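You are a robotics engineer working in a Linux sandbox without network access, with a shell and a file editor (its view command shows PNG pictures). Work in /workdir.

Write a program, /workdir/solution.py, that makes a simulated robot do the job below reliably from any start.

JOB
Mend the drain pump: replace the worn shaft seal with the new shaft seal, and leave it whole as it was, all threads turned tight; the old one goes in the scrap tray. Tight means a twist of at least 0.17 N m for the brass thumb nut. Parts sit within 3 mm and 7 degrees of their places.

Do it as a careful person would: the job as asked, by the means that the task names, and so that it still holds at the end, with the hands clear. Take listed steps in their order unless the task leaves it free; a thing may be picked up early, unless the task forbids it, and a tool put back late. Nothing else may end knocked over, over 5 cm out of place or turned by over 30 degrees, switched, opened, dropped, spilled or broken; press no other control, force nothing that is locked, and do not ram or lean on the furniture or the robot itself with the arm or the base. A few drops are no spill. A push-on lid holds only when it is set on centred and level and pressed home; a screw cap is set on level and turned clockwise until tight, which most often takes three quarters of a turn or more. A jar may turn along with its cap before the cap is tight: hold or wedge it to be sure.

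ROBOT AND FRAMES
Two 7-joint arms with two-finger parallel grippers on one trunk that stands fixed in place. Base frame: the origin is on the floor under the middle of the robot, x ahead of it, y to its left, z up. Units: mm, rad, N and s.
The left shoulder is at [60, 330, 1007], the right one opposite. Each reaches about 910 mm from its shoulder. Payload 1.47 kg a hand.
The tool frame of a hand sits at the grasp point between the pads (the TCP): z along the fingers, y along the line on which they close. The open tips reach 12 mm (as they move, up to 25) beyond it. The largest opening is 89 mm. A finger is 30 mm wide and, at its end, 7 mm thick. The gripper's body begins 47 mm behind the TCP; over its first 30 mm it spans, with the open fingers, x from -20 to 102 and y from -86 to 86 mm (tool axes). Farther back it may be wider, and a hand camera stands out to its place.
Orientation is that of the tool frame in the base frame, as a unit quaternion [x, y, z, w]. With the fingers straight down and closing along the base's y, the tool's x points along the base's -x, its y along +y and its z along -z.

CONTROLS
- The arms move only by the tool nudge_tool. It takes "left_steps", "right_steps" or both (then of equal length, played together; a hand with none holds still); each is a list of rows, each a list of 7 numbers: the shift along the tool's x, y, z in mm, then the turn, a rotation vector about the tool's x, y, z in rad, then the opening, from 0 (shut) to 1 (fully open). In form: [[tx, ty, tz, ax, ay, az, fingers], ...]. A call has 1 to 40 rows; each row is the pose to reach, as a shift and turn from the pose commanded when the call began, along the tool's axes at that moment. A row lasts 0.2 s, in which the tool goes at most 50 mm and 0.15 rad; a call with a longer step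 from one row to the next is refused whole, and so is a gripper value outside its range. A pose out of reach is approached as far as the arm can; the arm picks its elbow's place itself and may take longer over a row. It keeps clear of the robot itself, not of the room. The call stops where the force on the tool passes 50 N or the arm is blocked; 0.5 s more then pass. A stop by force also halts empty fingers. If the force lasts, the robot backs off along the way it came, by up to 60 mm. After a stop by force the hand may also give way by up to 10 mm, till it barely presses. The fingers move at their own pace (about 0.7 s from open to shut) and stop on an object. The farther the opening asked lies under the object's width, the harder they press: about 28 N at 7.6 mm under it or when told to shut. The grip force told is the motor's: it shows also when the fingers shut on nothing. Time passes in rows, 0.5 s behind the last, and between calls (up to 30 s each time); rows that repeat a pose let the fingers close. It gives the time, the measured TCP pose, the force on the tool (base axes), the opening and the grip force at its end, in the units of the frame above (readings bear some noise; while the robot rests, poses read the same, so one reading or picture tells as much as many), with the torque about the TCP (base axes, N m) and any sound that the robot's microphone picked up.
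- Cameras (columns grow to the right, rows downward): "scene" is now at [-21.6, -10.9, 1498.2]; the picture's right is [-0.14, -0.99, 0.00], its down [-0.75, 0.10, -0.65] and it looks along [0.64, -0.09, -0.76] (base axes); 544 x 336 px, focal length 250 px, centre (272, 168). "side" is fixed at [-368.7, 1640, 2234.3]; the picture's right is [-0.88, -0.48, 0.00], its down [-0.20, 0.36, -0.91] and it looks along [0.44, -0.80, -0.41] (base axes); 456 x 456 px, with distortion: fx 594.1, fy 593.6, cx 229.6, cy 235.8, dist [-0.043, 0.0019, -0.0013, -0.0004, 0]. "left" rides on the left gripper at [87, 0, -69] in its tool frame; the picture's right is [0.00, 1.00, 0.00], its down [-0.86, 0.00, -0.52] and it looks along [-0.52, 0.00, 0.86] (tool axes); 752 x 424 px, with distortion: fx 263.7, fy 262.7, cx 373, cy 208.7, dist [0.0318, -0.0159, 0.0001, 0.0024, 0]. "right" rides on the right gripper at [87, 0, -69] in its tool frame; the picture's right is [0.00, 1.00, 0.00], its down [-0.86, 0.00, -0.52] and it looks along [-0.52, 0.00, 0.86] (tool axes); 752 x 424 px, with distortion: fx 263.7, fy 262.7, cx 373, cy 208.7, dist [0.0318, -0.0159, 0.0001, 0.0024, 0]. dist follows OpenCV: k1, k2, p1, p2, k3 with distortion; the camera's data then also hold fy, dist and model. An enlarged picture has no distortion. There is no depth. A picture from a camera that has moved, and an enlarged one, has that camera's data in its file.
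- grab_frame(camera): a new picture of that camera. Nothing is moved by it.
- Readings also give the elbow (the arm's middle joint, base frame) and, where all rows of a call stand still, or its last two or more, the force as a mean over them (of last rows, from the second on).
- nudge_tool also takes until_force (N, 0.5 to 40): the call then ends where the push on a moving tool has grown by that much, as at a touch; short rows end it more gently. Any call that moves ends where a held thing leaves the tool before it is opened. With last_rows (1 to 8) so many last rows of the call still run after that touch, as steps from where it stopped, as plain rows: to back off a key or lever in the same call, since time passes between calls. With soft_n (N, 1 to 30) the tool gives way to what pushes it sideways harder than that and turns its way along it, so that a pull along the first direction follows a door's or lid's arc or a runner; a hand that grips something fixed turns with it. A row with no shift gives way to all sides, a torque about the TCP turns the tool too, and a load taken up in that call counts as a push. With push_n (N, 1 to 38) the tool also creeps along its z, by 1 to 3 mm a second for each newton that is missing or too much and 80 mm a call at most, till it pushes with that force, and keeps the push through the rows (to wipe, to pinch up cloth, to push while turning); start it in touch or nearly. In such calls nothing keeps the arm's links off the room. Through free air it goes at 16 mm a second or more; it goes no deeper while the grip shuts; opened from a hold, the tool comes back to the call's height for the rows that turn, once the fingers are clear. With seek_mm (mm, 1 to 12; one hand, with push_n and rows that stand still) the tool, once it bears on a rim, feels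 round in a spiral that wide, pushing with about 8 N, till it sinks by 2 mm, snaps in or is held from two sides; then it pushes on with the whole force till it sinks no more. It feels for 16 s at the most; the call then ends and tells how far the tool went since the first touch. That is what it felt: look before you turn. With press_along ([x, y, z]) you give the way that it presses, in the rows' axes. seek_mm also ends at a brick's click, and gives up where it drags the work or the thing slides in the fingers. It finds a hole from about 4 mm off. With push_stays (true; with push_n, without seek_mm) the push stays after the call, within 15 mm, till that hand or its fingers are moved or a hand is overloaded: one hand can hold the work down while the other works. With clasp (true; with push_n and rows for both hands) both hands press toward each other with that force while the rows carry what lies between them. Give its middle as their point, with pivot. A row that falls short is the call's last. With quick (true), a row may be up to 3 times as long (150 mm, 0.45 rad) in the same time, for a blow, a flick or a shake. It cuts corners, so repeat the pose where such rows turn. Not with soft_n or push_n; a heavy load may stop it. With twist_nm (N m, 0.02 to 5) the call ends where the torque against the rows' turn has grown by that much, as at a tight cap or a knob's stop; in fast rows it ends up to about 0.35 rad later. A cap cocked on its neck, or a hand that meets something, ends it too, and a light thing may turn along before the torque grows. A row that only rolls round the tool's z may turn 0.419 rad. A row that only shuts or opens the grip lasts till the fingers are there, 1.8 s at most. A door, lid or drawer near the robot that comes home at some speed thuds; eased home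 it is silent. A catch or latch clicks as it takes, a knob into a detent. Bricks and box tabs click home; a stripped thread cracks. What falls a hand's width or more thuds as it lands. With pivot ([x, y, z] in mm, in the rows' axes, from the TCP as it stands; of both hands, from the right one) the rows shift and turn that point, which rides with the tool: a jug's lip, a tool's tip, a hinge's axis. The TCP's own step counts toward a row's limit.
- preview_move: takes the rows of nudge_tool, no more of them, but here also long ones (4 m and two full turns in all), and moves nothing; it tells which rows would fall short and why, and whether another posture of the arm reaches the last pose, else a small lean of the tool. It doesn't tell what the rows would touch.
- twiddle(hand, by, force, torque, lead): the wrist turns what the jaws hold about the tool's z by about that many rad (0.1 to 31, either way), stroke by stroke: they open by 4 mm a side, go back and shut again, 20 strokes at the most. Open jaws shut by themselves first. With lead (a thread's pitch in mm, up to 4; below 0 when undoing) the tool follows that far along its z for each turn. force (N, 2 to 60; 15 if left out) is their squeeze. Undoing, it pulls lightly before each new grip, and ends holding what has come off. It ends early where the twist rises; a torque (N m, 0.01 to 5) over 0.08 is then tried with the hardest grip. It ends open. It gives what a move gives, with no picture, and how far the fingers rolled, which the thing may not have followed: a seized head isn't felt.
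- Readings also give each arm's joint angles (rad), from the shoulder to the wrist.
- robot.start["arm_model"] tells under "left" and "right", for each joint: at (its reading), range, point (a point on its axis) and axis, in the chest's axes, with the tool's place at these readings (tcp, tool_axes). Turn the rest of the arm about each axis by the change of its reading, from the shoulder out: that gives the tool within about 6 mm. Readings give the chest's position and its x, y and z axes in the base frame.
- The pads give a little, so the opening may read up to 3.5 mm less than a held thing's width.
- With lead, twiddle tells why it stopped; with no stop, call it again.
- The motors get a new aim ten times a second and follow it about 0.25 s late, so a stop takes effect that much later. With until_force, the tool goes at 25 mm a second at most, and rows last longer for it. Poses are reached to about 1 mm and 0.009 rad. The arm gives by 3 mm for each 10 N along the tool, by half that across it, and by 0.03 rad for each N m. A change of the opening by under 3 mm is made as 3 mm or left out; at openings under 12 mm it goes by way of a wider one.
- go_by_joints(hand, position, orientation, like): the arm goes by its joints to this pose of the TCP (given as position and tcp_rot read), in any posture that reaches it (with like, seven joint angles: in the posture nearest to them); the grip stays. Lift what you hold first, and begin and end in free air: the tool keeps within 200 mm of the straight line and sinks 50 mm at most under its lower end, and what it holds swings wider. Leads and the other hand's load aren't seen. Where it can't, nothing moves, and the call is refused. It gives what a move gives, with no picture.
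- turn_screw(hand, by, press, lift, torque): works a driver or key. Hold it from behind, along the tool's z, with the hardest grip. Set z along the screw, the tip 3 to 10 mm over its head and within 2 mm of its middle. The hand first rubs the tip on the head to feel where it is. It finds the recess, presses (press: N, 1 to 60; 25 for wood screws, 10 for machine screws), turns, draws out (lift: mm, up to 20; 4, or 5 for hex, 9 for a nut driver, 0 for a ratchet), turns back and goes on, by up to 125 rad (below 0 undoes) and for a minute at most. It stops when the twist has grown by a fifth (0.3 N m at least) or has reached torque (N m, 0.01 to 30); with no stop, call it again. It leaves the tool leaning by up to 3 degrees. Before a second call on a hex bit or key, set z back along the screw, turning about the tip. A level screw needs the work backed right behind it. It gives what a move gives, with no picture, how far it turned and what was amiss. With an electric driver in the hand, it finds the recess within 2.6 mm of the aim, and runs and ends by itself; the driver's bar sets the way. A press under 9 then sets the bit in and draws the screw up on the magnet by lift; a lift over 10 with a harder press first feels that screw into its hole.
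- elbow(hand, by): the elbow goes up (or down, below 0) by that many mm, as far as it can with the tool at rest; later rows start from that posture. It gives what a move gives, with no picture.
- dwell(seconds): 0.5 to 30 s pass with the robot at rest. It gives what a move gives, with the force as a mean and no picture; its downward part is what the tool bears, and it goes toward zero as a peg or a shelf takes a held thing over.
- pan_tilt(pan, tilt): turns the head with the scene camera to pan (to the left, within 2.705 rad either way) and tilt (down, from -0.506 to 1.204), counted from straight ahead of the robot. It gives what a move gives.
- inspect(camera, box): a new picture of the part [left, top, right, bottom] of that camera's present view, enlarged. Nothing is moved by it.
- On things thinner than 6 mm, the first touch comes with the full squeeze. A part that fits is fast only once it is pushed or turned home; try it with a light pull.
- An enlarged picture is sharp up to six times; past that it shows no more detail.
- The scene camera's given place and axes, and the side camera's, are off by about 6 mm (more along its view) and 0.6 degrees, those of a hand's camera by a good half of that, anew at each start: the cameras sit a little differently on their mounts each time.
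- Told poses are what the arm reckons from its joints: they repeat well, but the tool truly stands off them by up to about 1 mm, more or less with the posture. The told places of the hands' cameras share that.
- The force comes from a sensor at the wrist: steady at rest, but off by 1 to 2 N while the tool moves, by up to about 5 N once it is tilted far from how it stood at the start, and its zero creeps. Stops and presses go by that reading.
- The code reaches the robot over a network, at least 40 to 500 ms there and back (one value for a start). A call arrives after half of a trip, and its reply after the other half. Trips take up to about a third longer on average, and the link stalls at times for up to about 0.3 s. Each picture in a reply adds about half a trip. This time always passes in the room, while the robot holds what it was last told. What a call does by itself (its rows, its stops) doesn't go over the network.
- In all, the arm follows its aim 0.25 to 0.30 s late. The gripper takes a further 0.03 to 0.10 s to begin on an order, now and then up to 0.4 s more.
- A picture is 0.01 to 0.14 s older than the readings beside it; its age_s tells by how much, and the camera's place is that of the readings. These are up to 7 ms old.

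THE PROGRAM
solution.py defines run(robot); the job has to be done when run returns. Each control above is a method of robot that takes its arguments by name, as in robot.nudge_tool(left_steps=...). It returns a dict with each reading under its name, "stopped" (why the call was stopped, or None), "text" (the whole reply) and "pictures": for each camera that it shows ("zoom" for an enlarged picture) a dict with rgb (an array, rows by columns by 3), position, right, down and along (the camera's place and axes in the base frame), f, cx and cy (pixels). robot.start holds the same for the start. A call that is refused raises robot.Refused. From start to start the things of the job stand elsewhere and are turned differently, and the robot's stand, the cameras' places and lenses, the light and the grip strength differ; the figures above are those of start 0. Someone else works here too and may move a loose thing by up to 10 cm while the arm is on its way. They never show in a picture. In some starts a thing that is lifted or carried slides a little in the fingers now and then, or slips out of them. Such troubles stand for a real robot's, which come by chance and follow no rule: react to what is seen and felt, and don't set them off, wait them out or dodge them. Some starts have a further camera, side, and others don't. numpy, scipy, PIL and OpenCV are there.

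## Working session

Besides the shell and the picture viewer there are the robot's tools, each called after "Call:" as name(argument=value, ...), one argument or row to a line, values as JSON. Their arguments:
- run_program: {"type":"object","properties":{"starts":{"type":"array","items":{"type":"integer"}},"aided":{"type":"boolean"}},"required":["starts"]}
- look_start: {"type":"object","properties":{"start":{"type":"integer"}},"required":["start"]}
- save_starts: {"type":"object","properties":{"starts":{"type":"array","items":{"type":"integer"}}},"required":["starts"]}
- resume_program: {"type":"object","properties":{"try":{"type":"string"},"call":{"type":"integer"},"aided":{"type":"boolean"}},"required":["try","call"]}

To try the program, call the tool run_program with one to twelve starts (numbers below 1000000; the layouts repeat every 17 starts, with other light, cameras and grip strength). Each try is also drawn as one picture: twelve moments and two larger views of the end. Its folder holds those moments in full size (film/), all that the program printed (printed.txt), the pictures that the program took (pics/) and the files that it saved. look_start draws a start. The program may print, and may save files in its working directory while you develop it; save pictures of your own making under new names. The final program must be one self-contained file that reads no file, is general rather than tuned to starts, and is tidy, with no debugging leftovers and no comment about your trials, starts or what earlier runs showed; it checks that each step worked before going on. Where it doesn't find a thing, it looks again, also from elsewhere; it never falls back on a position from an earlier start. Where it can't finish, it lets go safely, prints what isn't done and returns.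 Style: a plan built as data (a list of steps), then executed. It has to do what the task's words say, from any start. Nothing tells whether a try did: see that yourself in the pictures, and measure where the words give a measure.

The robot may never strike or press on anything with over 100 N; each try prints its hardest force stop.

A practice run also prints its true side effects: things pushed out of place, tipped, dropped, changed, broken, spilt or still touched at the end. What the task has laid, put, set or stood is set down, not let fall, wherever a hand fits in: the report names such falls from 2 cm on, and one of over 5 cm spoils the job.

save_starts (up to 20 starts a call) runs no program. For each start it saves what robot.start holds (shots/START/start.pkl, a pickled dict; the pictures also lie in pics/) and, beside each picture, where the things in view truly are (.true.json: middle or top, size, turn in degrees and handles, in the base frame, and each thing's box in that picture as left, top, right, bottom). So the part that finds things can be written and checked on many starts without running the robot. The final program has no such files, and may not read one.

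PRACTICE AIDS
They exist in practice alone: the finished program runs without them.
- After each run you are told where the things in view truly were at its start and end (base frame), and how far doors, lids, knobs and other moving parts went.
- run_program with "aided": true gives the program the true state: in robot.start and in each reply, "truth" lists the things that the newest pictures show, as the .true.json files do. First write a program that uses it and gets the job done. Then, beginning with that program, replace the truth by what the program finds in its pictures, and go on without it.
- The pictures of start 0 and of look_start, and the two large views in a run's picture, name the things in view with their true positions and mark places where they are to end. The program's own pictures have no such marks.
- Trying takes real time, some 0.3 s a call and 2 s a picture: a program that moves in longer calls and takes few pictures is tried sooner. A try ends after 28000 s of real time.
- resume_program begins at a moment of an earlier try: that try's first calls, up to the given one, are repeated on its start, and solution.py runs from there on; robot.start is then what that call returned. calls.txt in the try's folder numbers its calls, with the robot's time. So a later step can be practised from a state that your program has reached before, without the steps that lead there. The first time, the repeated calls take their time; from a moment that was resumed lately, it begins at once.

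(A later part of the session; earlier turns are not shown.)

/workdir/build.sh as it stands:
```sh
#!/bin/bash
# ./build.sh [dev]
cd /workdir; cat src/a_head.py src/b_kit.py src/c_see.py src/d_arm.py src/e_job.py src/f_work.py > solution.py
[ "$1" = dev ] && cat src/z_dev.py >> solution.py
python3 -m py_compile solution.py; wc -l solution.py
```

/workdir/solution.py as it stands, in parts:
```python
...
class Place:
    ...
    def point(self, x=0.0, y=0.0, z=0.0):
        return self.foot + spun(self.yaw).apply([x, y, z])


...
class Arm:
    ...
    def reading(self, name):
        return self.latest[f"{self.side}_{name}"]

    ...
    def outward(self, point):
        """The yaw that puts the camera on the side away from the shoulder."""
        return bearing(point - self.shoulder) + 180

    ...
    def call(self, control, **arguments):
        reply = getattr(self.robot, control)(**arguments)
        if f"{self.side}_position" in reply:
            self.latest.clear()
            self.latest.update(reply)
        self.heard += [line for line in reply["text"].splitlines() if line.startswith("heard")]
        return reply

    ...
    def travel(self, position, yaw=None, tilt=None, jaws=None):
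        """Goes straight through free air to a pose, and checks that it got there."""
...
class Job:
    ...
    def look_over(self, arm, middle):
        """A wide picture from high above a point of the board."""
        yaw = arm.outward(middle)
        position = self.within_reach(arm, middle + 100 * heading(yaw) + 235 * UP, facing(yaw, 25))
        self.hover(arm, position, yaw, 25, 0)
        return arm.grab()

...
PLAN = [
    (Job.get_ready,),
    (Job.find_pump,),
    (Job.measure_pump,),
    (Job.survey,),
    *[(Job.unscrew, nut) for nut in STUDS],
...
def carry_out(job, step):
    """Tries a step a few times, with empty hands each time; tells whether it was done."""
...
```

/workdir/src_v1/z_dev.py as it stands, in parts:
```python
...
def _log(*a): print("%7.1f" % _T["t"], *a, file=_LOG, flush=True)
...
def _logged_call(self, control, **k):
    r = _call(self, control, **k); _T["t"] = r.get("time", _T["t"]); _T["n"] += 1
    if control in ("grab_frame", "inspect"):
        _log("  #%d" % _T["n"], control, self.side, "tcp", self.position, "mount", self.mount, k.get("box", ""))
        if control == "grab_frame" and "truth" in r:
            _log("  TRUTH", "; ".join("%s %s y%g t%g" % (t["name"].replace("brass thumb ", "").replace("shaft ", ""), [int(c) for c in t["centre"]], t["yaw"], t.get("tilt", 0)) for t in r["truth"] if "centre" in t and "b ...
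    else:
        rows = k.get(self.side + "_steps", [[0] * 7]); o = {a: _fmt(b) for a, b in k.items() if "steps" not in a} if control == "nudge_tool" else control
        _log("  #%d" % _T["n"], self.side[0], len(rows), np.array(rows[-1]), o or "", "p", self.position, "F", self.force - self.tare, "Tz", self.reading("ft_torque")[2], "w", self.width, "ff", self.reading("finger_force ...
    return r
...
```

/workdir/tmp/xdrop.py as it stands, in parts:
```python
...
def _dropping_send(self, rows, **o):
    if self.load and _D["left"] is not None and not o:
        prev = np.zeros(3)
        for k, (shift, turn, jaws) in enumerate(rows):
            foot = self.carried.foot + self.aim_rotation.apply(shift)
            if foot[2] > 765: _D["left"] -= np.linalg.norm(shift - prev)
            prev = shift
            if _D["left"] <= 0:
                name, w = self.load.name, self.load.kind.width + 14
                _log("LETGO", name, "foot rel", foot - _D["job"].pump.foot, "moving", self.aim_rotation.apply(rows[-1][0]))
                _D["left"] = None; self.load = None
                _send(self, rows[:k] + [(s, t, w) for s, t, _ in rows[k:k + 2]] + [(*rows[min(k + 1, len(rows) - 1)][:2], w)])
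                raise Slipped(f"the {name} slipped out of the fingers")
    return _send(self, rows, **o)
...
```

Call:
run_program(
  starts=[0,1,2,3,4,6,9,12,13,14,15,16],
  aided=true,
)

```text
start 0: the program ran to its end; ended at 680 s after 446 calls; force stops 0; side effects: pump nut3 on the floor; picture: runs/019_start0/film.png
truly, at the start (base frame, mm): new shaft seal middle [709.0, -82.0, 748.0], turned -113.0 degrees; back plate middle [665.0, 30.0, 798.0], turned -90.0 degrees; pump cover middle [661.0, 30.0, 824.0], turned -90.0 degrees; brass thumb nut middle [720.0, 30.0, 840.0], turned -90.0 degrees; brass thumb nut middle [642.0, 80.0, 840.0], turned -90.0 degrees; brass thumb nut middle [642.0, -20.0, 840.0], turned -90.0 degrees; scrap tray top [519.0, -139.0, 744.0], turned -40.0 degrees; scrap tray middle [519.0, -139.0, 752.0], turned -40.0 degrees; pump kit board middle [620.0, 30.0, 735.0], turned -90.0 degrees; pump motor middle [665.0, 30.0, 792.0], turned -90.0 degrees
truly, at the end (base frame, mm): new shaft seal middle [709.0, -82.0, 748.0], turned -113.0 degrees; back plate middle [665.0, 29.0, 798.0], turned -82.0 degrees; impeller middle [644.0, 41.0, 822.0], turned -86.0 degrees; pump cover middle [689.0, 173.0, 770.0], turned -92.0 degrees; impeller cap middle [637.0, 118.0, 750.0], turned 159.0 degrees; brass thumb nut middle [615.0, 189.0, 748.0], turned 112.0 degrees; brass thumb nut middle [680.0, 208.0, 786.0], turned -161.0 degrees; brass thumb nut middle [-60.0, 1745.0, 8.0], turned -10.0 degrees; scrap tray top [519.0, -139.0, 744.0], turned -40.0 degrees; pump motor middle [665.0, 30.0, 792.0], turned -90.0 degrees; pump kit board middle [620.0, 30.0, 735.0], turned -90.0 degrees; scrap tray middle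 [519.0, -139.0, 752.0], turned -40.0 degrees; leaflet middle [927.0, 98.0, 863.0], turned -91.0 degrees

start 1: the program ran to its end; ended at 895 s after 574 calls; force stops 0; side effects: pump nut3 on the floor; picture: runs/019_start1/film.png
truly, at the start (base frame, mm): new shaft seal middle [612.0, 18.0, 748.0], turned 170.0 degrees; back plate middle [715.0, 130.0, 798.0], turned -90.0 degrees; pump cover middle [711.0, 130.0, 824.0], turned -90.0 degrees; brass thumb nut middle [770.0, 130.0, 840.0], turned -90.0 degrees; brass thumb nut middle [692.0, 180.0, 840.0], turned -90.0 degrees; brass thumb nut middle [692.0, 80.0, 840.0], turned -90.0 degrees; scrap tray top [760.0, -115.0, 744.0], turned -90.0 degrees; scrap tray middle [760.0, -115.0, 752.0], turned -90.0 degrees
truly, at the end (base frame, mm): new shaft seal middle [651.0, 26.0, 753.0], turned -176.0 degrees; back plate middle [653.0, 235.0, 757.0], turned -88.0 degrees; impeller middle [642.0, 313.0, 750.0], turned -44.0 degrees; pump cover middle [740.0, 365.0, 770.0], turned -90.0 degrees; brass thumb nut middle [721.0, 415.0, 786.0], turned -135.0 degrees; brass thumb nut middle [2586.0, 1529.0, 13.0], turned 63.0 degrees; worn shaft seal middle [577.0, -8.0, 753.0], turned 65.0 degrees; scrap tray top [760.0, -115.0, 744.0], turned -90.0 degrees; pump motor middle [715.0, 130.0, 792.0], turned -90.0 degrees; pump kit board middle [670.0, 130.0, 735.0], turned -90.0 degrees; scrap tray middle [760.0, -115.0, 752.0], turned -90.0 degrees; leaflet middle [1004.0, 89.0, 863.0], turned -90.0 degrees

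start 2: the program ran to its end; ended at 520 s after 330 calls; force stops 0; side effects: none; picture: runs/019_start2/film.png
truly, at the start (base frame, mm): new shaft seal middle [577.0, -270.0, 748.0], turned -101.0 degrees; back plate middle [665.0, -20.0, 798.0], turned -90.0 degrees; pump cover middle [660.0, -20.0, 824.0], turned -90.0 degrees; brass thumb nut middle [720.0, -20.0, 840.0], turned -90.0 degrees; brass thumb nut middle [642.0, 30.0, 840.0], turned -90.0 degrees; brass thumb nut middle [642.0, -70.0, 840.0], turned -90.0 degrees; scrap tray top [710.0, -265.0, 744.0], turned -90.0 degrees; pump kit board middle [620.0, -20.0, 735.0], turned -90.0 degrees; pump motor middle [665.0, -20.0, 792.0], turned -90.0 degrees
truly, at the end (base frame, mm): new shaft seal middle [577.0, -270.0, 748.0], turned -101.0 degrees; back plate middle [665.0, -20.0, 798.0], turned -90.0 degrees; pump cover middle [660.0, -20.0, 824.0], turned -90.0 degrees; impeller cap middle [665.0, -20.0, 835.0], turned -90.0 degrees; brass thumb nut middle [595.0, 111.0, 753.0], turned 1.0 degrees; brass thumb nut middle [509.0, 132.0, 751.0], turned -114.0 degrees; brass thumb nut middle [687.0, -193.0, 752.0], turned 138.0 degrees; scrap tray top [710.0, -267.0, 744.0], turned -90.0 degrees; pump motor middle [665.0, -20.0, 792.0], turned -90.0 degrees; pump kit board middle [620.0, -20.0, 735.0], turned -90.0 degrees; leaflet middle [946.0, -24.0, 863.0], turned -99.0 degrees; scrap tray middle [710.0, -267.0, 752.0], turned -90.0 degrees

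start 3: the program ran to its end; ended at 765 s after 471 calls; force stops 1, the hardest at 60 N; side effects: pump impeller on the floor; pump cap on the floor; pump base is still touched; pump plate is still touched; picture: runs/019_start3/film.png
truly, at the start (base frame, mm): new shaft seal middle [471.0, 67.0, 748.0], turned 169.0 degrees; back plate middle [615.0, 180.0, 798.0], turned -90.0 degrees; pump cover middle [611.0, 180.0, 824.0], turned -90.0 degrees; brass thumb nut middle [670.0, 180.0, 840.0], turned -90.0 degrees; brass thumb nut middle [592.0, 230.0, 840.0], turned -90.0 degrees; brass thumb nut middle [592.0, 130.0, 840.0], turned -90.0 degrees; scrap tray top [597.0, -23.0, 744.0], turned 10.0 degrees; scrap tray middle [597.0, -23.0, 752.0], turned 10.0 degrees; pump motor middle [615.0, 180.0, 792.0], turned -90.0 degrees; pump kit board middle [570.0, 180.0, 735.0], turned -90.0 degrees
truly, at the end (base frame, mm): new shaft seal middle [471.0, 67.0, 748.0], turned 169.0 degrees; back plate middle [575.0, 330.0, 758.0], turned -94.0 degrees; impeller middle [638.0, 351.0, 10.0], turned -178.0 degrees; pump cover middle [554.0, 419.0, 771.0], turned 91.0 degrees; brass thumb nut middle [468.0, 406.0, 748.0], turned -107.0 degrees; brass thumb nut middle [498.0, 542.0, 738.0], turned -132.0 degrees; brass thumb nut middle [485.0, 253.0, 748.0], turned 7.0 degrees; worn shaft seal middle [615.0, 180.0, 796.0], turned -90.0 degrees; scrap tray top [597.0, -23.0, 744.0], turned 10.0 degrees; pump kit board middle [570.0, 180.0, 735.0], turned -90.0 degrees; pump motor middle [615.0, 180.0, 792.0], turned -90.0 degrees; scrap tray middle [597.0, -23.0, 752.0], turned 10.0 degrees; leaflet middle [887.0, 188.0, 863.0], turned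 -86.0 degrees
make safe: the left hand cannot get to [586. 310. 791.]
make safe: the back plate found no footing

start 4: the program ran to its end; ended at 774 s after 453 calls; force stops 0; side effects: pump base is still touched; pump plate is still touched; picture: runs/019_start4/film.png
truly, at the start (base frame, mm): new shaft seal middle [456.0, -100.0, 748.0], turned -143.0 degrees; back plate middle [615.0, 130.0, 798.0], turned -90.0 degrees; pump cover middle [611.0, 130.0, 824.0], turned -90.0 degrees; brass thumb nut middle [670.0, 130.0, 840.0], turned -90.0 degrees; brass thumb nut middle [592.0, 180.0, 840.0], turned -90.0 degrees; brass thumb nut middle [592.0, 80.0, 840.0], turned -90.0 degrees; scrap tray top [591.0, -61.0, 744.0], turned 125.0 degrees; scrap tray middle [591.0, -61.0, 752.0], turned 125.0 degrees; pump motor middle [615.0, 130.0, 792.0], turned -90.0 degrees; pump kit board middle [570.0, 130.0, 735.0], turned -90.0 degrees
truly, at the end (base frame, mm): new shaft seal middle [456.0, -100.0, 748.0], turned -143.0 degrees; back plate middle [527.0, 281.0, 766.0], turned -89.0 degrees; impeller middle [563.0, 237.0, 750.0], turned -94.0 degrees; pump cover middle [642.0, 365.0, 770.0], turned -90.0 degrees; impeller cap middle [578.0, 270.0, 749.0], turned -13.0 degrees; brass thumb nut middle [587.0, 361.0, 748.0], turned 102.0 degrees; brass thumb nut middle [521.0, 245.0, 748.0], turned 166.0 degrees; brass thumb nut middle [624.0, 315.0, 786.0], turned -129.0 degrees; worn shaft seal middle [615.0, 131.0, 796.0], turned -90.0 degrees; scrap tray top [591.0, -61.0, 744.0], turned 125.0 degrees; pump kit board middle [570.0, 130.0, 735.0], turned -90.0 degrees; pump motor middle [615.0, 131.0, 792.0], turned -90.0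 degrees; scrap tray middle [591.0, -61.0, 752.0], turned 125.0 degrees; leaflet middle [886.0, 177.0, 863.0], turned -86.0 degrees
make safe: the left hand cannot get to [525. 282. 782.]
make safe: the back plate found no footing

start 6: the program ran to its end; ended at 786 s after 431 calls; force stops 4, the hardest at 60 N; side effects: pump nut3 on the floor; pump base is still touched; pump plate is still touched; picture: runs/019_start6/film.png
truly, at the start (base frame, mm): new shaft seal middle [430.0, -271.0, 748.0], turned -57.0 degrees; back plate middle [615.0, -20.0, 798.0], turned -90.0 degrees; pump cover middle [610.0, -20.0, 824.0], turned -90.0 degrees; brass thumb nut middle [670.0, -20.0, 840.0], turned -90.0 degrees; brass thumb nut middle [592.0, 30.0, 840.0], turned -90.0 degrees; brass thumb nut middle [592.0, -70.0, 840.0], turned -90.0 degrees; scrap tray top [555.0, -178.0, 744.0], turned -90.0 degrees; scrap tray middle [555.0, -178.0, 752.0], turned -90.0 degrees; pump kit board middle [570.0, -20.0, 735.0], turned -90.0 degrees; pump motor middle [615.0, -20.0, 792.0], turned -90.0 degrees
truly, at the end (base frame, mm): new shaft seal middle [431.0, -270.0, 748.0], turned -57.0 degrees; back plate middle [561.0, 150.0, 786.0], turned -89.0 degrees; impeller middle [561.0, 87.0, 758.0], turned -84.0 degrees; pump cover middle [622.0, 166.0, 770.0], turned -94.0 degrees; impeller cap middle [584.0, 102.0, 746.0], turned -60.0 degrees; brass thumb nut middle [565.0, 171.0, 748.0], turned 154.0 degrees; brass thumb nut middle [525.0, 51.0, 753.0], turned -170.0 degrees; worn shaft seal middle [616.0, -19.0, 796.0], turned -90.0 degrees; scrap tray top [556.0, -178.0, 744.0], turned -90.0 degrees; pump kit board middle [571.0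, -20.0, 735.0], turned -90.0 degrees; pump motor middle [616.0, -19.0, 792.0], turned -90.0 degrees; scrap tray middle [556.0, -178.0, 752.0], turned -90.0 degrees; leaflet middle [903.0, -75.0, 863.0], turned -102.0 degrees
make safe: the left hand was stopped on its way: stopped in row 2 (left hand): the force on the tool passed its limit at 52 N (the readings are from after the stop); the commanded pose is now the measured one
make safe: the left hand was stopped on its way: stopped in row 2 (left hand): the force on the tool passed its limit at 60 N (the readings are from after the stop); the commanded pose is now the measured one

start 9: the program ran to its end; ended at 308 s after 181 calls; force stops 0; side effects: none; picture: runs/019_start9/film.png
truly, at the start (base frame, mm): new shaft seal middle [571.0, 19.0, 748.0], turned 105.0 degrees; back plate middle [715.0, 80.0, 798.0], turned -90.0 degrees; pump cover middle [711.0, 80.0, 824.0], turned -90.0 degrees; brass thumb nut middle [770.0, 80.0, 840.0], turned -90.0 degrees; brass thumb nut middle [692.0, 130.0, 840.0], turned -90.0 degrees; brass thumb nut middle [692.0, 30.0, 840.0], turned -90.0 degrees; scrap tray top [710.0, -113.0, 744.0], turned 63.0 degrees; scrap tray middle [710.0, -113.0, 752.0], turned 63.0 degrees; pump kit board middle [670.0, 80.0, 735.0], turned -90.0 degrees
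truly, at the end (base frame, mm): new shaft seal middle [571.0, 19.0, 748.0], turned 105.0 degrees; back plate middle [715.0, 80.0, 798.0], turned -90.0 degrees; impeller middle [715.0, 80.0, 818.0], turned -90.0 degrees; pump cover middle [710.0, 80.0, 824.0], turned -90.0 degrees; impeller cap middle [715.0, 80.0, 835.0], turned -90.0 degrees; brass thumb nut middle [770.0, 80.0, 840.0], turned -90.0 degrees; brass thumb nut middle [626.0, 166.0, 748.0], turned -130.0 degrees; brass thumb nut middle [580.0, 270.0, 748.0], turned -60.0 degrees; scrap tray top [710.0, -113.0, 744.0], turned 63.0 degrees; pump motor middle [715.0, 80.0, 792.0], turned -90.0 degrees; pump kit board middle [670.0, 80.0, 735.0], turned -90.0 degrees; leaflet middle [990.0, 132.0, 863.0], turned -92.0 degrees; scrap tray middle [710.0, -113.0, 752.0], turned 63.0 degrees

start 12: the program ran to its end; ended at 298 s after 171 calls; force stops 0; side effects: none; picture: runs/019_start12/film.png
truly, at the start (base frame, mm): new shaft seal middle [545.0, -184.0, 748.0], turned 42.0 degrees; back plate middle [665.0, 30.0, 798.0], turned -90.0 degrees; pump cover middle [661.0, 30.0, 824.0], turned -90.0 degrees; brass thumb nut middle [720.0, 30.0, 840.0], turned -90.0 degrees; brass thumb nut middle [642.0, 80.0, 840.0], turned -90.0 degrees; brass thumb nut middle [642.0, -20.0, 840.0], turned -90.0 degrees; scrap tray top [710.0, -215.0, 744.0], turned -90.0 degrees; pump kit board middle [620.0, 30.0, 735.0], turned -90.0 degrees; pump motor middle [665.0, 30.0, 792.0], turned -90.0 degrees; scrap tray middle [710.0, -215.0, 752.0], turned -90.0 degrees
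truly, at the end (base frame, mm): new shaft seal middle [545.0, -184.0, 748.0], turned 42.0 degrees; back plate middle [665.0, 30.0, 798.0], turned -90.0 degrees; impeller middle [665.0, 30.0, 818.0], turned -90.0 degrees; pump cover middle [661.0, 30.0, 824.0], turned -90.0 degrees; impeller cap middle [665.0, 30.0, 835.0], turned -90.0 degrees; brass thumb nut middle [720.0, 30.0, 840.0], turned -90.0 degrees; brass thumb nut middle [577.0, 160.0, 748.0], turned 132.0 degrees; brass thumb nut middle [588.0, 132.0, 748.0], turned -1.0 degrees; scrap tray top [710.0, -215.0, 744.0], turned -90.0 degrees; pump motor middle [665.0, 30.0, 792.0], turned -90.0 degrees; pump kit board middle [620.0, 30.0, 735.0], turned -90.0 degrees; leaflet middle [932.0, -77.0, 863.0], turned -86.0 degrees; scrap tray middle [710.0, -215.0, 752.0], turned -90.0 degrees
make safe: the left hand cannot get to [718.  35. 891.]

start 13: the program ran to its end; ended at 333 s after 191 calls; force stops 0; side effects: none; picture: runs/019_start13/film.png
truly, at the start (base frame, mm): new shaft seal middle [728.0, 6.0, 748.0], turned -95.0 degrees; back plate middle [715.0, 130.0, 798.0], turned -90.0 degrees; pump cover middle [711.0, 130.0, 824.0], turned -90.0 degrees; brass thumb nut middle [770.0, 130.0, 840.0], turned -90.0 degrees; brass thumb nut middle [692.0, 180.0, 840.0], turned -90.0 degrees; brass thumb nut middle [692.0, 80.0, 840.0], turned -90.0 degrees; scrap tray top [625.0, -92.0, 744.0], turned -96.0 degrees; scrap tray middle [625.0, -92.0, 752.0], turned -96.0 degrees; pump kit board middle [670.0, 130.0, 735.0], turned -90.0 degrees
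truly, at the end (base frame, mm): new shaft seal middle [728.0, 6.0, 748.0], turned -95.0 degrees; back plate middle [714.0, 131.0, 798.0], turned -87.0 degrees; impeller middle [714.0, 131.0, 818.0], turned -87.0 degrees; pump cover middle [710.0, 130.0, 824.0], turned -87.0 degrees; impeller cap middle [714.0, 131.0, 835.0], turned -87.0 degrees; brass thumb nut middle [769.0, 134.0, 840.0], turned -87.0 degrees; brass thumb nut middle [589.0, 234.0, 748.0], turned -144.0 degrees; brass thumb nut middle [560.0, 265.0, 748.0], turned -142.0 degrees; scrap tray top [625.0, -92.0, 744.0], turned -96.0 degrees; pump motor middle [714.0, 131.0, 792.0], turned -87.0 degrees; pump kit board middle [670.0, 130.0, 735.0], turned -90.0 degrees; leaflet middle [958.0, 46.0, 863.0], turned -89.0 degrees; scrap tray middle [625.0, -92.0, 752.0], turned -96.0 degrees

start 14: the program ran to its end; ended at 909 s after 483 calls; force stops 0; side effects: none; picture: runs/019_start14/film.png
truly, at the start (base frame, mm): new shaft seal middle [487.0, 159.0, 748.0], turned -143.0 degrees; back plate middle [615.0, 180.0, 798.0], turned -90.0 degrees; pump cover middle [611.0, 180.0, 824.0], turned -90.0 degrees; brass thumb nut middle [670.0, 180.0, 840.0], turned -90.0 degrees; brass thumb nut middle [592.0, 230.0, 840.0], turned -90.0 degrees; brass thumb nut middle [592.0, 130.0, 840.0], turned -90.0 degrees; scrap tray top [499.0, -89.0, 744.0], turned 27.0 degrees; scrap tray middle [499.0, -89.0, 752.0], turned 27.0 degrees
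truly, at the end (base frame, mm): new shaft seal middle [513.0, 164.0, 748.0], turned -133.0 degrees; back plate middle [548.0, 290.0, 764.0], turned -78.0 degrees; impeller middle [570.0, 290.0, 750.0], turned -87.0 degrees; pump cover middle [642.0, 415.0, 770.0], turned -90.0 degrees; impeller cap middle [541.0, 444.0, 746.0], turned -75.0 degrees; brass thumb nut middle [702.0, 415.0, 786.0], turned -127.0 degrees; brass thumb nut middle [541.0, 384.0, 748.0], turned 131.0 degrees; brass thumb nut middle [494.0, -31.0, 752.0], turned 67.0 degrees; worn shaft seal middle [547.0, 79.0, 753.0], turned 0.0 degrees; scrap tray top [502.0, -95.0, 744.0], turned 25.0 degrees; pump motor middle [616.0, 181.0, 792.0], turned -90.0 degrees; pump kit board middle [571.0, 180.0, 735.0], turned -90.0 degrees; scrap tray middle [502.0, -95.0, 752.0], turned 25.0 degrees; leaflet middle [893.0, 189.0, 863.0], turned -81.0 degrees

start 15: the program ran to its end; ended at 723 s after 436 calls; force stops 0; side effects: pump nut3 on the floor; picture: runs/019_start15/film.png
truly, at the start (base frame, mm): new shaft seal middle [599.0, -188.0, 748.0], turned 72.0 degrees; back plate middle [715.0, 80.0, 798.0], turned -90.0 degrees; pump cover middle [711.0, 80.0, 824.0], turned -90.0 degrees; brass thumb nut middle [770.0, 80.0, 840.0], turned -90.0 degrees; brass thumb nut middle [692.0, 130.0, 840.0], turned -90.0 degrees; brass thumb nut middle [692.0, 30.0, 840.0], turned -90.0 degrees; scrap tray top [704.0, -113.0, 744.0], turned 83.0 degrees; scrap tray middle [704.0, -113.0, 752.0], turned 83.0 degrees; pump kit board middle [670.0, 80.0, 735.0], turned -90.0 degrees; pump motor middle [715.0, 80.0, 792.0], turned -90.0 degrees
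truly, at the end (base frame, mm): new shaft seal middle [599.0, -188.0, 748.0], turned 72.0 degrees; back plate middle [716.0, 80.0, 798.0], turned -90.0 degrees; impeller middle [716.0, 80.0, 818.0], turned -90.0 degrees; pump cover middle [741.0, 315.0, 770.0], turned -90.0 degrees; impeller cap middle [661.0, 273.0, 746.0], turned -95.0 degrees; brass thumb nut middle [628.0, 176.0, 748.0], turned -105.0 degrees; brass thumb nut middle [722.0, 365.0, 786.0], turned -87.0 degrees; scrap tray top [704.0, -113.0, 744.0], turned 83.0 degrees; pump motor middle [716.0, 80.0, 792.0], turned -90.0 degrees; pump kit board middle [670.0, 80.0, 735.0], turned -90.0 degrees; scrap tray middle [704.0, -113.0, 752.0], turned 83.0 degrees; leaflet middle [999.0, 144.0, 863.0], turned -82.0 degrees

start 16: the program ran to its end; ended at 291 s after 168 calls; force stops 0; side effects: none; picture: runs/019_start16/film.png
truly, at the start (base frame, mm): new shaft seal middle [497.0, -136.0, 748.0], turned -12.0 degrees; back plate middle [665.0, 80.0, 798.0], turned -90.0 degrees; pump cover middle [661.0, 80.0, 824.0], turned -90.0 degrees; brass thumb nut middle [720.0, 80.0, 840.0], turned -90.0 degrees; brass thumb nut middle [642.0, 130.0, 840.0], turned -90.0 degrees; brass thumb nut middle [642.0, 30.0, 840.0], turned -90.0 degrees; scrap tray top [636.0, -118.0, 744.0], turned -145.0 degrees; scrap tray middle [636.0, -118.0, 752.0], turned -145.0 degrees; pump kit board middle [620.0, 80.0, 735.0], turned -90.0 degrees; pump motor middle [665.0, 80.0, 792.0], turned -90.0 degrees
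truly, at the end (base frame, mm): new shaft seal middle [497.0, -136.0, 748.0], turned -12.0 degrees; back plate middle [665.0, 80.0, 798.0], turned -90.0 degrees; impeller middle [665.0, 80.0, 818.0], turned -90.0 degrees; pump cover middle [661.0, 80.0, 824.0], turned -90.0 degrees; impeller cap middle [665.0, 80.0, 835.0], turned -90.0 degrees; brass thumb nut middle [720.0, 80.0, 840.0], turned -90.0 degrees; brass thumb nut middle [579.0, 200.0, 748.0], turned 128.0 degrees; brass thumb nut middle [520.0, 193.0, 748.0], turned 144.0 degrees; scrap tray top [636.0, -118.0, 744.0], turned -145.0 degrees; pump motor middle [665.0, 80.0, 792.0], turned -90.0 degrees; pump kit board middle [620.0, 80.0, 735.0], turned -90.0 degrees; leaflet middle [925.0, -16.0, 863.0], turned -85.0 degrees; scrap tray middle [636.0, -118.0, 752.0], turned -145.0 degrees
```

```bash
cd /workdir; for s in 0 1 2 3 4 6 9 12 13 14 15 16; do echo "== $s"; grep -E "LETGO|LANDED|TROUBLE" runs/019_start$s/log.txt | sed -e 's/^ *[0-9.]* //' -e 's/foot rel//' -e 's/array//' -e "s/'tilt',/t/" -e "s/, 'yaw'.*//" -e 's/  */ /g' | awk '/^LETGO/{printf "%s -> ", substr($0,7); next} {print substr($0,1,150)}' | sed -e 's/LANDED [a-z ]*//' -e 's/\.[0-9]*//g'; done
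```

```text
== 0
left nut [-94 55 82] moving [ 0 -0 95] -> (([-93, 55 , 8 ]), t 0
left nut [-51 65 113] moving [-56 31 0] -> (([-22, 50 , 106 ]), t 0
right nut [-76 36 121] moving [-88 143 0] -> (([-724, 1715, -731 ]), t 0
far nut [-125 199 39] moving [ 123 -136 -0] -> (([-145, 219 , 8 ]), t 0
far nut [-51 116 66] moving [-0 0 82] -> (([-51, 137 , 13 ]), t 90
cover [ 20 146 82] moving [-0 0 95] -> (([ 21, 145, 30 ]), t 0
cap [-33 118 44] moving [ -0 -0 -103] -> TROUBLE Trouble('the left hand was stopped on its way: stopped in row 3 (left hand): the held thing left the tool; the commanded pose is now the measu
impeller [-36 70 114] moving [-55 104 -0] -> (([-13, 20, 83 ]), t 57
TROUBLE Trouble('the back plate could not be gripped')
== 1
left nut [-58 69 113] moving [-69 38 0] -> (([-23, 48, 106 ]), t 0
right nut [-75 33 121] moving [-87 139 0] -> (([1555, 1642, -726 ]), t 90
far nut [-23 84 121 ] moving [-103 113 -0] -> (([ 28, 126, 13 ]), t 90
cap [-44 145 113] moving [ 76 -255 0] -> (([-52, 174 , 6 ]), t 0
cap [-20 69 114] moving [ 51 -175 -0] -> (([-25, 86 , 10 ]), t 144
impeller [-56 191 114] moving [ 79 -267 -0] -> (([-79 , 194, 10]), t 0
impeller [-73 182 114] moving [ 0 0 83] -> (([-74 , 180, 10]), t 0
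back plate [-63 103 74] moving [ 0 0 -79] -> (([-62, 103, 17 ]), t 10
worn seal [-100 -92 34] moving [64 59 -0] -> (([-137 , -138, 13 ]), t 90
new seal [-71 -79 75] moving [-0 0 77] -> (([ -64 , -105, 13 ]), t 90
== 2
left nut [-146 119 39] moving [ 82 -45 -0] -> (([-156 , 152, 11 ]), t 45
right nut [-57 4 119] moving [-68 109 -0] -> (([ 20, -171, 12 ]), t 90
far nut [-77 145 39] moving [ 123 -136 -0] -> (([-98, 174, 8 ]), t 0
far nut [-49 118 39] moving [ 49 -55 0] -> (([-69, 131, 13 ]), t 90
TROUBLE Trouble('the left hand cannot get to [650 -20 924]')
== 3
left nut [-92 89 114] moving [-69 38 -0] -> (([-117, 362 , -2 ]), t 180
right nut [-140 140 39] moving [ 67 -109 0] -> (([-154, 163, 7 ]), t 0
right nut [-106 83 66] moving [ 0 0 82] -> (([-105, 84, 7 ]), t 0
far nut [-149 228 38] moving [ 123 -137 0] -> (([-172, 254 , 7 ]), t 0
far nut [-123 198 39] moving [ 122 -136 -0] -> (([-146, 225 , 7 ]), t 0
cover [ 4 37 114] moving [ -19 -147 -0] -> (([-43 , 207, 32 ]), t 150
cap [-33 118 44 ] moving [ -0 -0 -103] -> (([-32, 119, 5 ]), t 0
cap [ -9 29 114 ] moving [-34 118 0 ] -> (([ 0, 0, 95 ]), t 0
impeller [-57 108 79] moving [ -0 0 -71] -> (([-57, 108, 9 ]), t 0
TROUBLE Trouble('the left hand was stopped on its way: stopped in row 2 (left hand): the force on the tool passed its limit at 60 N (the readings are 
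TROUBLE Trouble('the left hand cannot get to [586 310 791]') at [('make_safe', 1277), ('arming_park', 1440), ('park', 923), ('set_down', 908), ('ca
TROUBLE Trouble('the left hand cannot get to [615 179 837]')
TROUBLE Trouble('the back plate found no footing') at [('make_safe', 1277), ('arming_park', 1440), ('park', 923), ('set_down', 913)]
== 4
left nut [-87 85 114] moving [-0 0 74] -> (([-94, 113, 8 ]), t 180
right nut [-43 -15 121] moving [-83 135 0] -> (([-23, -51, 106 ]), t 0
far nut [-51 118 121] moving [-106 118 0] -> (([-28, 230, 8 ]), t 180
cap [-62 220 114] moving [ 72 -256 -0 ] -> (([-75, 259, 6 ]), t 0
cap [-41 143 114] moving [ 72 -251 -0] -> (([-46, 139, 9 ]), t 90
impeller [-57 109 78 ] moving [-0 -0 70] -> (([-52, 104, 10 ]), t 0
TROUBLE Trouble('the back plate found no footing')
TROUBLE Trouble('the left hand cannot get to [525 282 782]') at [('make_safe', 1277), ('arming_park', 1440), ('park', 923), ('set_down', 908), ('ca
TROUBLE Trouble('the left hand cannot get to [616 132 837]')
TROUBLE Trouble('the back plate found no footing') at [('make_safe', 1277), ('arming_park', 1440), ('park', 923), ('set_down', 913)]
== 6
left nut [-101 93 114] moving [-78 43 -0] -> (([-91, 70, 12 ]), t 90
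right nut [-40 -21 121] moving [-89 143 0] -> (([-1366, -672 , -728 ]), t 90
far nut [-23 127 39] moving [ 62 -102 0] -> (([-44, 185, 7 ]), t 180
cover [ 19 146 114] moving [ 0 0 95] -> (([ 18, 149, 29 ]), t 0
cap [-35 117 113] moving [-34 118 0] -> (([-28, 99, 5 ]), t 0
TROUBLE Trouble('the left hand was stopped on its way: stopped in row 4 (left hand): the force on the tool passed its limit at 50 N (the readings are 
impeller [-55 105 42] moving [ -0 0 -71] -> (([-53, 101, 23 ]), t 34
TROUBLE Trouble('the left hand was stopped on its way: stopped in row 2 (left hand): the force on the tool passed its limit at 52 N (the readings are 
TROUBLE Trouble('the left hand was stopped on its way: stopped in row 2 (left hand): the force on the tool passed its limit at 52 N (the readings are 
TROUBLE Trouble('the left hand cannot get to [616 -19 837]')
TROUBLE Trouble('the left hand was stopped on its way: stopped in row 2 (left hand): the force on the tool passed its limit at 60 N (the readings are 
== 9
left nut [-88 86 76 ] moving [-0 0 74 ] -> (([-87, 86, 11]), t 0
right nut [-157 168 40] moving [ 67 -110 -0 ] -> (([-133, 189, 11 ]), t 180
TROUBLE Trouble('the far nut is not on its stud')
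== 12
(([-87, 130, 7 ]), t 180
right nut [-106 84 66 ] moving [-0 -0 81] -> (([-76, 101, 7 ]), t 180
TROUBLE Trouble('the far nut is not between the jaws')
TROUBLE Trouble('the left hand cannot get to [718 35 891]') at [('make_safe', 1281), ('rise', 654), ('travel', 542)]
== 13
left nut [-125 93 38] moving [ 93 -43 0] -> (([-149, 103 , 8 ]), t 0
left nut [-97 83 39] moving [ 52 -26 -0] -> (([-125, 102 , 8 ]), t 0
right nut [-133 99 39] moving [ 81 -105 -0] -> (([ 56, -1, 100 ]), t 0
TROUBLE Trouble('the far nut is not on its stud')
== 14
left nut [-92 89 113] moving [-69 39 0] -> (([-75 , 204, 7 ]), t 180
right nut [-41 -18 121] moving [-75 122 -0] -> (([-122, -208, 11 ]), t 90
far nut [ 28 29 121 ] moving [-105 118 -0] -> (([ 54, 0, 105 ]), t 0
cap [-72 255 114 ] moving [ -0 -0 104 ] -> (([-74, 264, 5 ]), t 0
cap [-72 264 114 ] moving [ 0 0 114 ] -> (([-74, 263, 5 ]), t 0
impeller [-57 109 42] moving [ -0 -0 -72] -> (([-57 , 112, 9 ]), t 0
impeller [-50 99 40] moving [ 6 -12 0] -> (([-52 , 107, 13 ]), t 8
back plate [-61 103 74] moving [ 0 -0 -79] -> (([-68, 110, 23 ]), t 19
worn seal [-67 -84 74] moving [-0 -0 78] -> (([ -69 , -100, 12 ]), t 90
new seal [-103 -16 71] moving [-0 -0 72] -> (([-103 , -15, 7 ]), t 0
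== 15
left nut [-87 86 76 ] moving [-0 -0 74 ] -> (([-89, 86, 7 ]), t 0
left nut [-51 65 114] moving [-56 31 -0] -> (([-23, 49, 105 ]), t 0
right nut [-76 36 121] moving [-89 143 0] -> (([ 1877, -1371, -727 ]), t 90
far nut [-124 199 39] moving [ 122 -136 0] -> (([-140, 213, 7 ]), t 0
far nut [-54 120 40] moving [ 86 -94 -0] -> (([-87, 96, 7 ]), t 180
cap [-74 255 113] moving [ -0 -0 104] -> (([-71, 256, 5 ]), t 0
cap [-49 184 114] moving [ 69 -257 -0] -> (([-54, 193, 5 ]), t 0
TROUBLE Trouble('the left hand cannot get to [701 80 924]')
== 16
left nut [-88 85 76] moving [ 0 0 -74] -> (([-85, 119, 8 ]), t 180
right nut [-140 140 39] moving [ 68 -110 0] -> (([-144 , 112, 8 ]), t 180
TROUBLE Trouble('the left hand cannot get to [720 80 890]')
```

```bash
cd /workdir && for s in 9 16 2; do echo "== $s"; grep -v TRUTH runs/019_start$s/log.txt | grep -B13 -m1 TROUBLE | cut -c1-260 | sed 's/  */ /g'; done
```

```text
== 9
 300.5 #170 l 7 [ 5.13 221.93 -33.02 -0. 0. 0.67 1. ] p [697.8 80.8 920.8] F [-0.06 0.28 -0.66] Tz 0.01 w 88.7 ff 0.1 roll 41 
 300.5 #171 grab_frame left tcp [697.8 80.8 920.8] mount [-3.79 1.96 -6.81 0.04 0.3 0.07] 
 300.5 #172 inspect left tcp [697.8 80.8 920.8] mount [-3.79 1.96 -6.81 0.04 0.3 0.07] [257, 0, 498, 273]
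 300.5 < fit locate_pump from Place([714.57 79.75 736.9 ],0.04) by [1.03 0.86 0. ] -0.07 share 0.26
 300.5 < pump Place([715.6 80.6 736.9],-0.03)
 300.5 < nut_stroke far nut = (15,42)
 300.5 > grip left far nut Place([770.6 80.57 828.9 ],-0.03) 160.64 15
 302.7 #173 l 5 [66.35 -2.1 33.11 -0.04 0.26 0.33 0.38] p [764.5 82.4 888.9] F [ 0.04 -0.22 -0.96] Tz 0.03 w 33.5 ff 0.0 roll 24 
 303.7 #174 l 2 [-1.98 -0.13 7.17 -0. -0. -0. 0.38] p [764.4 83.3 880.7] F [ 0.14 -0.32 -0.56] Tz 0.04 w 33.5 ff 0.1 roll 24 
 305.0 #175 l 3 [0. 0. 0. 0. 0. 0. 0.38] p [764.5 83.2 880.8] F [ 0.02 -0.3 -0.61] Tz 0.04 w 33.5 ff 0.1 roll 24 
 306.9 #176 l 6 [-5.48 0.19 20.71 0. 0. 0. 0.38] {'until_force': '6'} p [764.5 82.7 863.4] F [-0.08 -0.22 0.55] Tz 0.05 w 33.5 ff 0.4 roll 25 stopped in row 6 (left hand): the force on the tool changed by as much as w
 308.0 #177 l 2 [ 6.38 -0.02 -23.66 -0. -0. -0. 0.38] p [764.8 82.6 888.2] F [-0.28 0.08 0.05] Tz 0.04 w 33.5 ff 0.0 roll 24 
 308.0 < grip left far nut Place([770.6 80.57 828.9 ],-0.03) 160.64 15 = False
 308.0 TROUBLE Trouble('the far nut is not on its stud')
== 16
 283.6 STEP far nut
 283.6 > locate_pump 
 286.1 #158 l 6 [ 90.24 160.57 -33.22 -0. 0. 0.5 1. ] p [649.8 80.3 923.3] F [ 0.09 0.04 -0.33] Tz 0.02 w 88.7 ff 0.0 roll 42 
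 286.1 #159 grab_frame left tcp [649.8 80.3 923.3] mount [ 0.51 -0.94 -2.52 0.21 0.24 0.06] 
 286.1 #160 inspect left tcp [649.8 80.3 923.3] mount [ 0.51 -0.94 -2.52 0.21 0.24 0.06] [247, 0, 494, 279]
 286.1 < fit locate_pump from Place([664.5 80.25 739.2 ],0.04) by [0.17 0.01 0. ] 0.02 share 0.39
 286.1 < pump Place([664.67 80.26 739.2 ],0.06)
 286.1 < nut_stroke far nut = (0,163.00)
 286.1 > grip left far nut Place([719.67 80.32 831.2 ],0.06) 159.28 0
 288.3 #161 l 4 [70.02 -0.15 32.98 0. 0. 0.36 0.38] p [705.1 80.3 895.5] F [ 0.59 0.04 -0.03] Tz 0.01 w 33.6 ff 0.0 roll 26 
 289.1 #162 l 2 [13.96 -4.17 5.29 0. -0. 0.07 0.38] p [706.6 80.7 895.4] F [ 0.29 -0.06 -0.13] Tz 0.01 w 33.6 ff 0.1 roll 24 
 290.0 #163 l 2 [12.59 -3.54 5.19 0. -0. 0.06 0.38] p [708.7 82.1 894.7] F [0.09 0.04 0.17] Tz 0.01 w 33.6 ff 0.1 roll 24 
 290.9 #164 l 2 [10.95 -1.65 4.59 0. -0.01 0.05 0.38] p [708.4 82. 893.4] F [0.19 0.04 0.37] Tz 0.01 w 33.6 ff 0.1 roll 24 
 290.9 TROUBLE Trouble('the left hand cannot get to [720. 80. 890.]')
== 2
 512.8 #313 grab_frame left tcp [583.5 139.1 890.6] mount [-3.95 -2.99 4.43 -0.13 -0.14 -0.03] 
 512.8 #314 inspect left tcp [583.5 139.1 890.6] mount [-3.95 -2.99 4.43 -0.13 -0.14 -0.03] [318, 73, 438, 193]
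 514.0 #315 l 2 [ 0. 0. 0. -0. -0. -0.79 1. ] p [583.2 137.6 890.8] F [-0.18 -0.2 -0.01] Tz -0.01 w 88.7 ff 0.1 roll 21 
 516.0 #316 l 7 [ 0.04 42.64 -0.12 0. 0. -0.79 1. ] p [567.2 99.6 891.3] F [ 0.22 -0.1 0.19] Tz -0.01 w 88.7 ff 0.1 roll 65 
 516.0 #317 grab_frame left tcp [567.2 99.6 891.3] mount [-3.95 -2.99 4.43 -0.13 -0.14 -0.03] 
 516.0 #318 inspect left tcp [567.2 99.6 891.3] mount [-3.95 -2.99 4.43 -0.13 -0.14 -0.03] [319, 72, 439, 192]
 516.0 STEP cover
 516.0 > unpin 
 516.0 > locate_pump 
 517.8 #319 l 5 [ 30.1 142.23 -32.97 0. 0. 0.4 1. ] p [634.2 2.6 916.7] F [ 0.62 0.1 -0.51] Tz 0.0 w 88.7 ff 0.1 roll 59 
 518.7 #320 l 2 [14.07 23.79 -7.39 -0. 0. 0.07 1. ] p [635.6 0.6 917.9] F [ 0.02 -0.1 0.09] Tz 0.0 w 88.7 ff 0.1 roll 60 
 519.5 #321 l 2 [12.99 21.62 -6.1 0. 0. 0.07 1. ] p [636. 0.9 918.6] F [ 0.12 0.1 -0.01] Tz -0.01 w 88.7 ff 0.1 roll 60 
 520.3 #322 l 2 [12.52 21.91 -5.4 0. 0. 0.07 1. ] p [636.8 0.7 918.6] F [0.12 0. 0.09] Tz -0.01 w 88.7 ff 0.0 roll 59 
 520.3 TROUBLE Trouble('the left hand cannot get to [650. -20. 924.]')
```

```bash
cd /workdir && tail -n 4 runs/019_start16/calls.txt | cut -c1-600; python3 - <<'EOF'
import pickle,numpy as np
S=pickle.load(open('/workdir/shots/16/start.pkl','rb'))
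for s in ('left','right'):
    m=S['arm_model'][s]; print(s); [print(' ',k,m[k]) for k in m]
EOF
ls runs/019_start16 runs/019_start16/film; cat runs/019_start16/pics/*_left.json | tail -c 700
```

```text
165 288.3 s nudge_tool
166 289.1 s nudge_tool
167 290.0 s nudge_tool
168 290.9 s nudge_tool
left
  at [0.64507, -0.42953, -0.29391, 2.24414, -0.12444, 1.31563, -2.73249]
  range [[-3.05433, 3.05433], [-2.02458, 2.05949], [-3.05433, 3.05433], [-0.05236, 3.15905], [-3.05433, 3.05433], [-1.65806, 3.10669], [-3.05433, 3.05433]]
  point [[60.0, 330.0, 0.0], [60.0, 330.0, 0.0], [-37.5, 403.4, 266.4], [8.2, 388.0, 287.3], [333.9, 257.5, 274.2], [333.9, 257.5, 274.2], [403.3, 227.4, 176.9]]
  axis [[0.0, 0.0, -1.0], [0.6013, 0.799, 0.0], [0.3327, -0.2504, -0.9092], [0.3651, 0.9231, -0.1206], [-0.8872, 0.3843, 0.2554], [0.3973, 0.9177, -0.0006], [0.0031, -0.0007, 1.0]]
  slides [False, False, False, False, False, False, False]
  tcp [402.9, 227.5, 27.2]
  tool_axes [[-1.0, -0.0005, 0.0031], [-0.0005, 1.0, 0.0007], [-0.0031, 0.0007, -1.0]]
right
  at [1.45124, -0.36163, -0.87371, 2.0663, -0.28362, 1.32348, -2.46074]
  range [[-3.05433, 3.05433], [-2.02458, 2.05949], [-3.05433, 3.05433], [-0.05236, 3.15905], [-3.05433, 3.05433], [-1.65806, 3.10669], [-3.05433, 3.05433]]
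  point [[60.0, -330.0, 0.0], [60.0, -330.0, 0.0], [47.6, -432.9, 274.1], [91.4, -406.4, 286.0], [377.0, -202.5, 274.2], [377.0, -202.5, 274.2], [436.0, -154.6, 177.2]]
  axis [[0.0, 0.0, 1.0], [-0.9929, 0.1193, 0.0], [-0.0422, -0.3513, 0.9353], [-0.5518, 0.7886, 0.2713], [0.7528, 0.611, -0.2449], [-0.6302, 0.7764, -0.0001], [-0.0001, -0.0001, -1.0]]
  slides [False, False, False, False, False, False, False]
  tcp [436.0, -154.6, 27.4]
  tool_axes [[-1.0, -0.001, 0.0001], [-0.001, 1.0, -0.0001], [-0.0001, -0.0001, -1.0]]
runs/019_start16:
calls.txt
drop01.pkl
drop02.pkl
film
film.png
log.txt
pics
printed.txt
solution.py

runs/019_start16/film:
00_0s.png
01_26s.png
02_44s.png
03_63s.png
04_82s.png
05_102s.png
06_123s.png
07_149s.png
08_177s.png
09_215s.png
10_254s.png
11_291s.png
22, 0.452, -0.8585], "f": 263.7, "cx": 373.0, "cy": 208.7, "fy": 262.7, "dist": [0.0318, -0.0159, 0.0001, 0.0024, 0], "model": "radial", "age_s": 0.024}{"position": [571.4, 218.4, 959.8], "right": [0.4763, -0.8793, -0.0031], "down": [-0.7509, -0.4086, 0.5188], "along": [-0.4574, -0.2449, -0.8549], "f": 263.7, "cx": 373.0, "cy": 208.7, "fy": 262.7, "dist": [0.0318, -0.0159, 0.0001, 0.0024, 0], "model": "radial", "age_s": 0.023}{"position": [738.3, 79.5, 992.8], "right": [-0.0015, -1.0, 0.0022], "down": [-0.855, 0.0025, 0.5186], "along": [-0.5186, -0.0011, -0.855], "f": 263.7, "cx": 373.0, "cy": 208.7, "fy": 262.7, "dist": [0.0318, -0.0159, 0.0001, 0.0024, 0], "model": "radial", "age_s": 0.04}
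```

View /workdir/runs/019_start16/film.png

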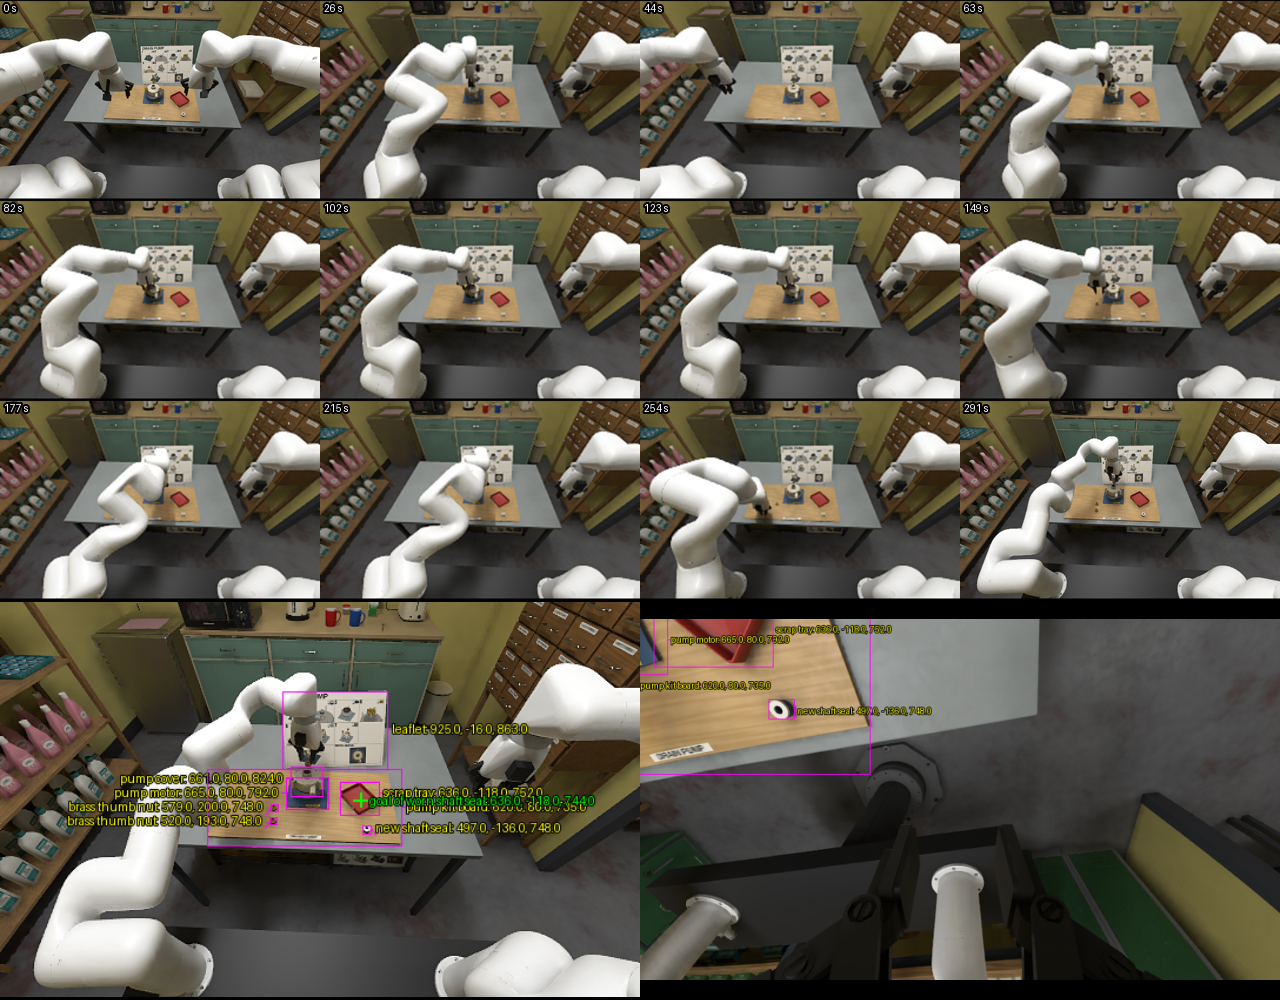

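```bash
cd /workdir && python3 - <<'EOF'
s=open('src/z_dev.py').read()
s=s.replace('''"roll %.0f" % self.roll,''','''"roll %.0f" % self.roll, "q", np.degrees(self.reading("joint angles")[:6]).round().astype(int),''')
open('src/z_dev.py','w').write(s)
EOF
cat > tmp/xc.py <<'EOF'


def run(robot):
    job = Job(robot); arm = job.left
    for s in PLAN[:2]: carry_out(job, s)
    P = job.pump
    def go(x, y, z, yaw=None, tilt=0):
        p = P.point(x, y, z)
        try: arm.travel(p, arm.outward(p) if yaw == "out" else yaw or job.home_yaw, tilt)
        except Trouble as e: _log("TROUBLE", e)
        _log("AT", x, y, z, yaw, tilt, "q", np.degrees(arm.reading("joint angles")).round(), "elbow", arm.reading("elbow"))
    for k in range(3):
        go(-15, 0, 184); go(-23, 50, 151, "out"); go(-88, 85, 151); go(-88, 85, 66); go(-175, 195, 66); go(-175, 195, 45); go(-175, 195, 151)
        p = P.point(-20, 40); job.look_over(arm, p); _log("AT look", "q", np.degrees(arm.reading("joint angles")).round(), "elbow", arm.reading("elbow"))
        go(-230, 195, 151); go(-175, 195, 151); go(-175, 195, 45); go(-140, 140, 66); go(-140, 140, 151); job.look_over(arm, p)
        _log("AT look", "q", np.degrees(arm.reading("joint angles")).round(), "elbow", arm.reading("elbow"))
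        go(-15, 0, 184); go(30, 0, 151, "out")
    for by in (300, -40, 300):
        t = _T["t"]; r = arm.call("elbow", hand="left", by=by); _log("AT elbow", by, _T["t"] - t, "q", np.degrees(arm.reading("joint angles")).round(), "elbow", arm.reading("elbow"), r["text"][:300].replace("\n", "|"))
    go(-15, 0, 184); go(30, 0, 151, "out"); go(-175, 195, 151)
    for by in (300, -40, 300):
        t = _T["t"]; r = arm.call("elbow", hand="left", by=by); _log("AT elbow", by, _T["t"] - t, "q", np.degrees(arm.reading("joint angles")).round(), "elbow", arm.reading("elbow"), r["text"][:300].replace("\n", "|"))
    go(-15, 0, 184); go(30, 0, 151, "out")
EOF
./build.sh dev && cat tmp/xc.py >> solution.py
```

```text
1385 solution.py
```

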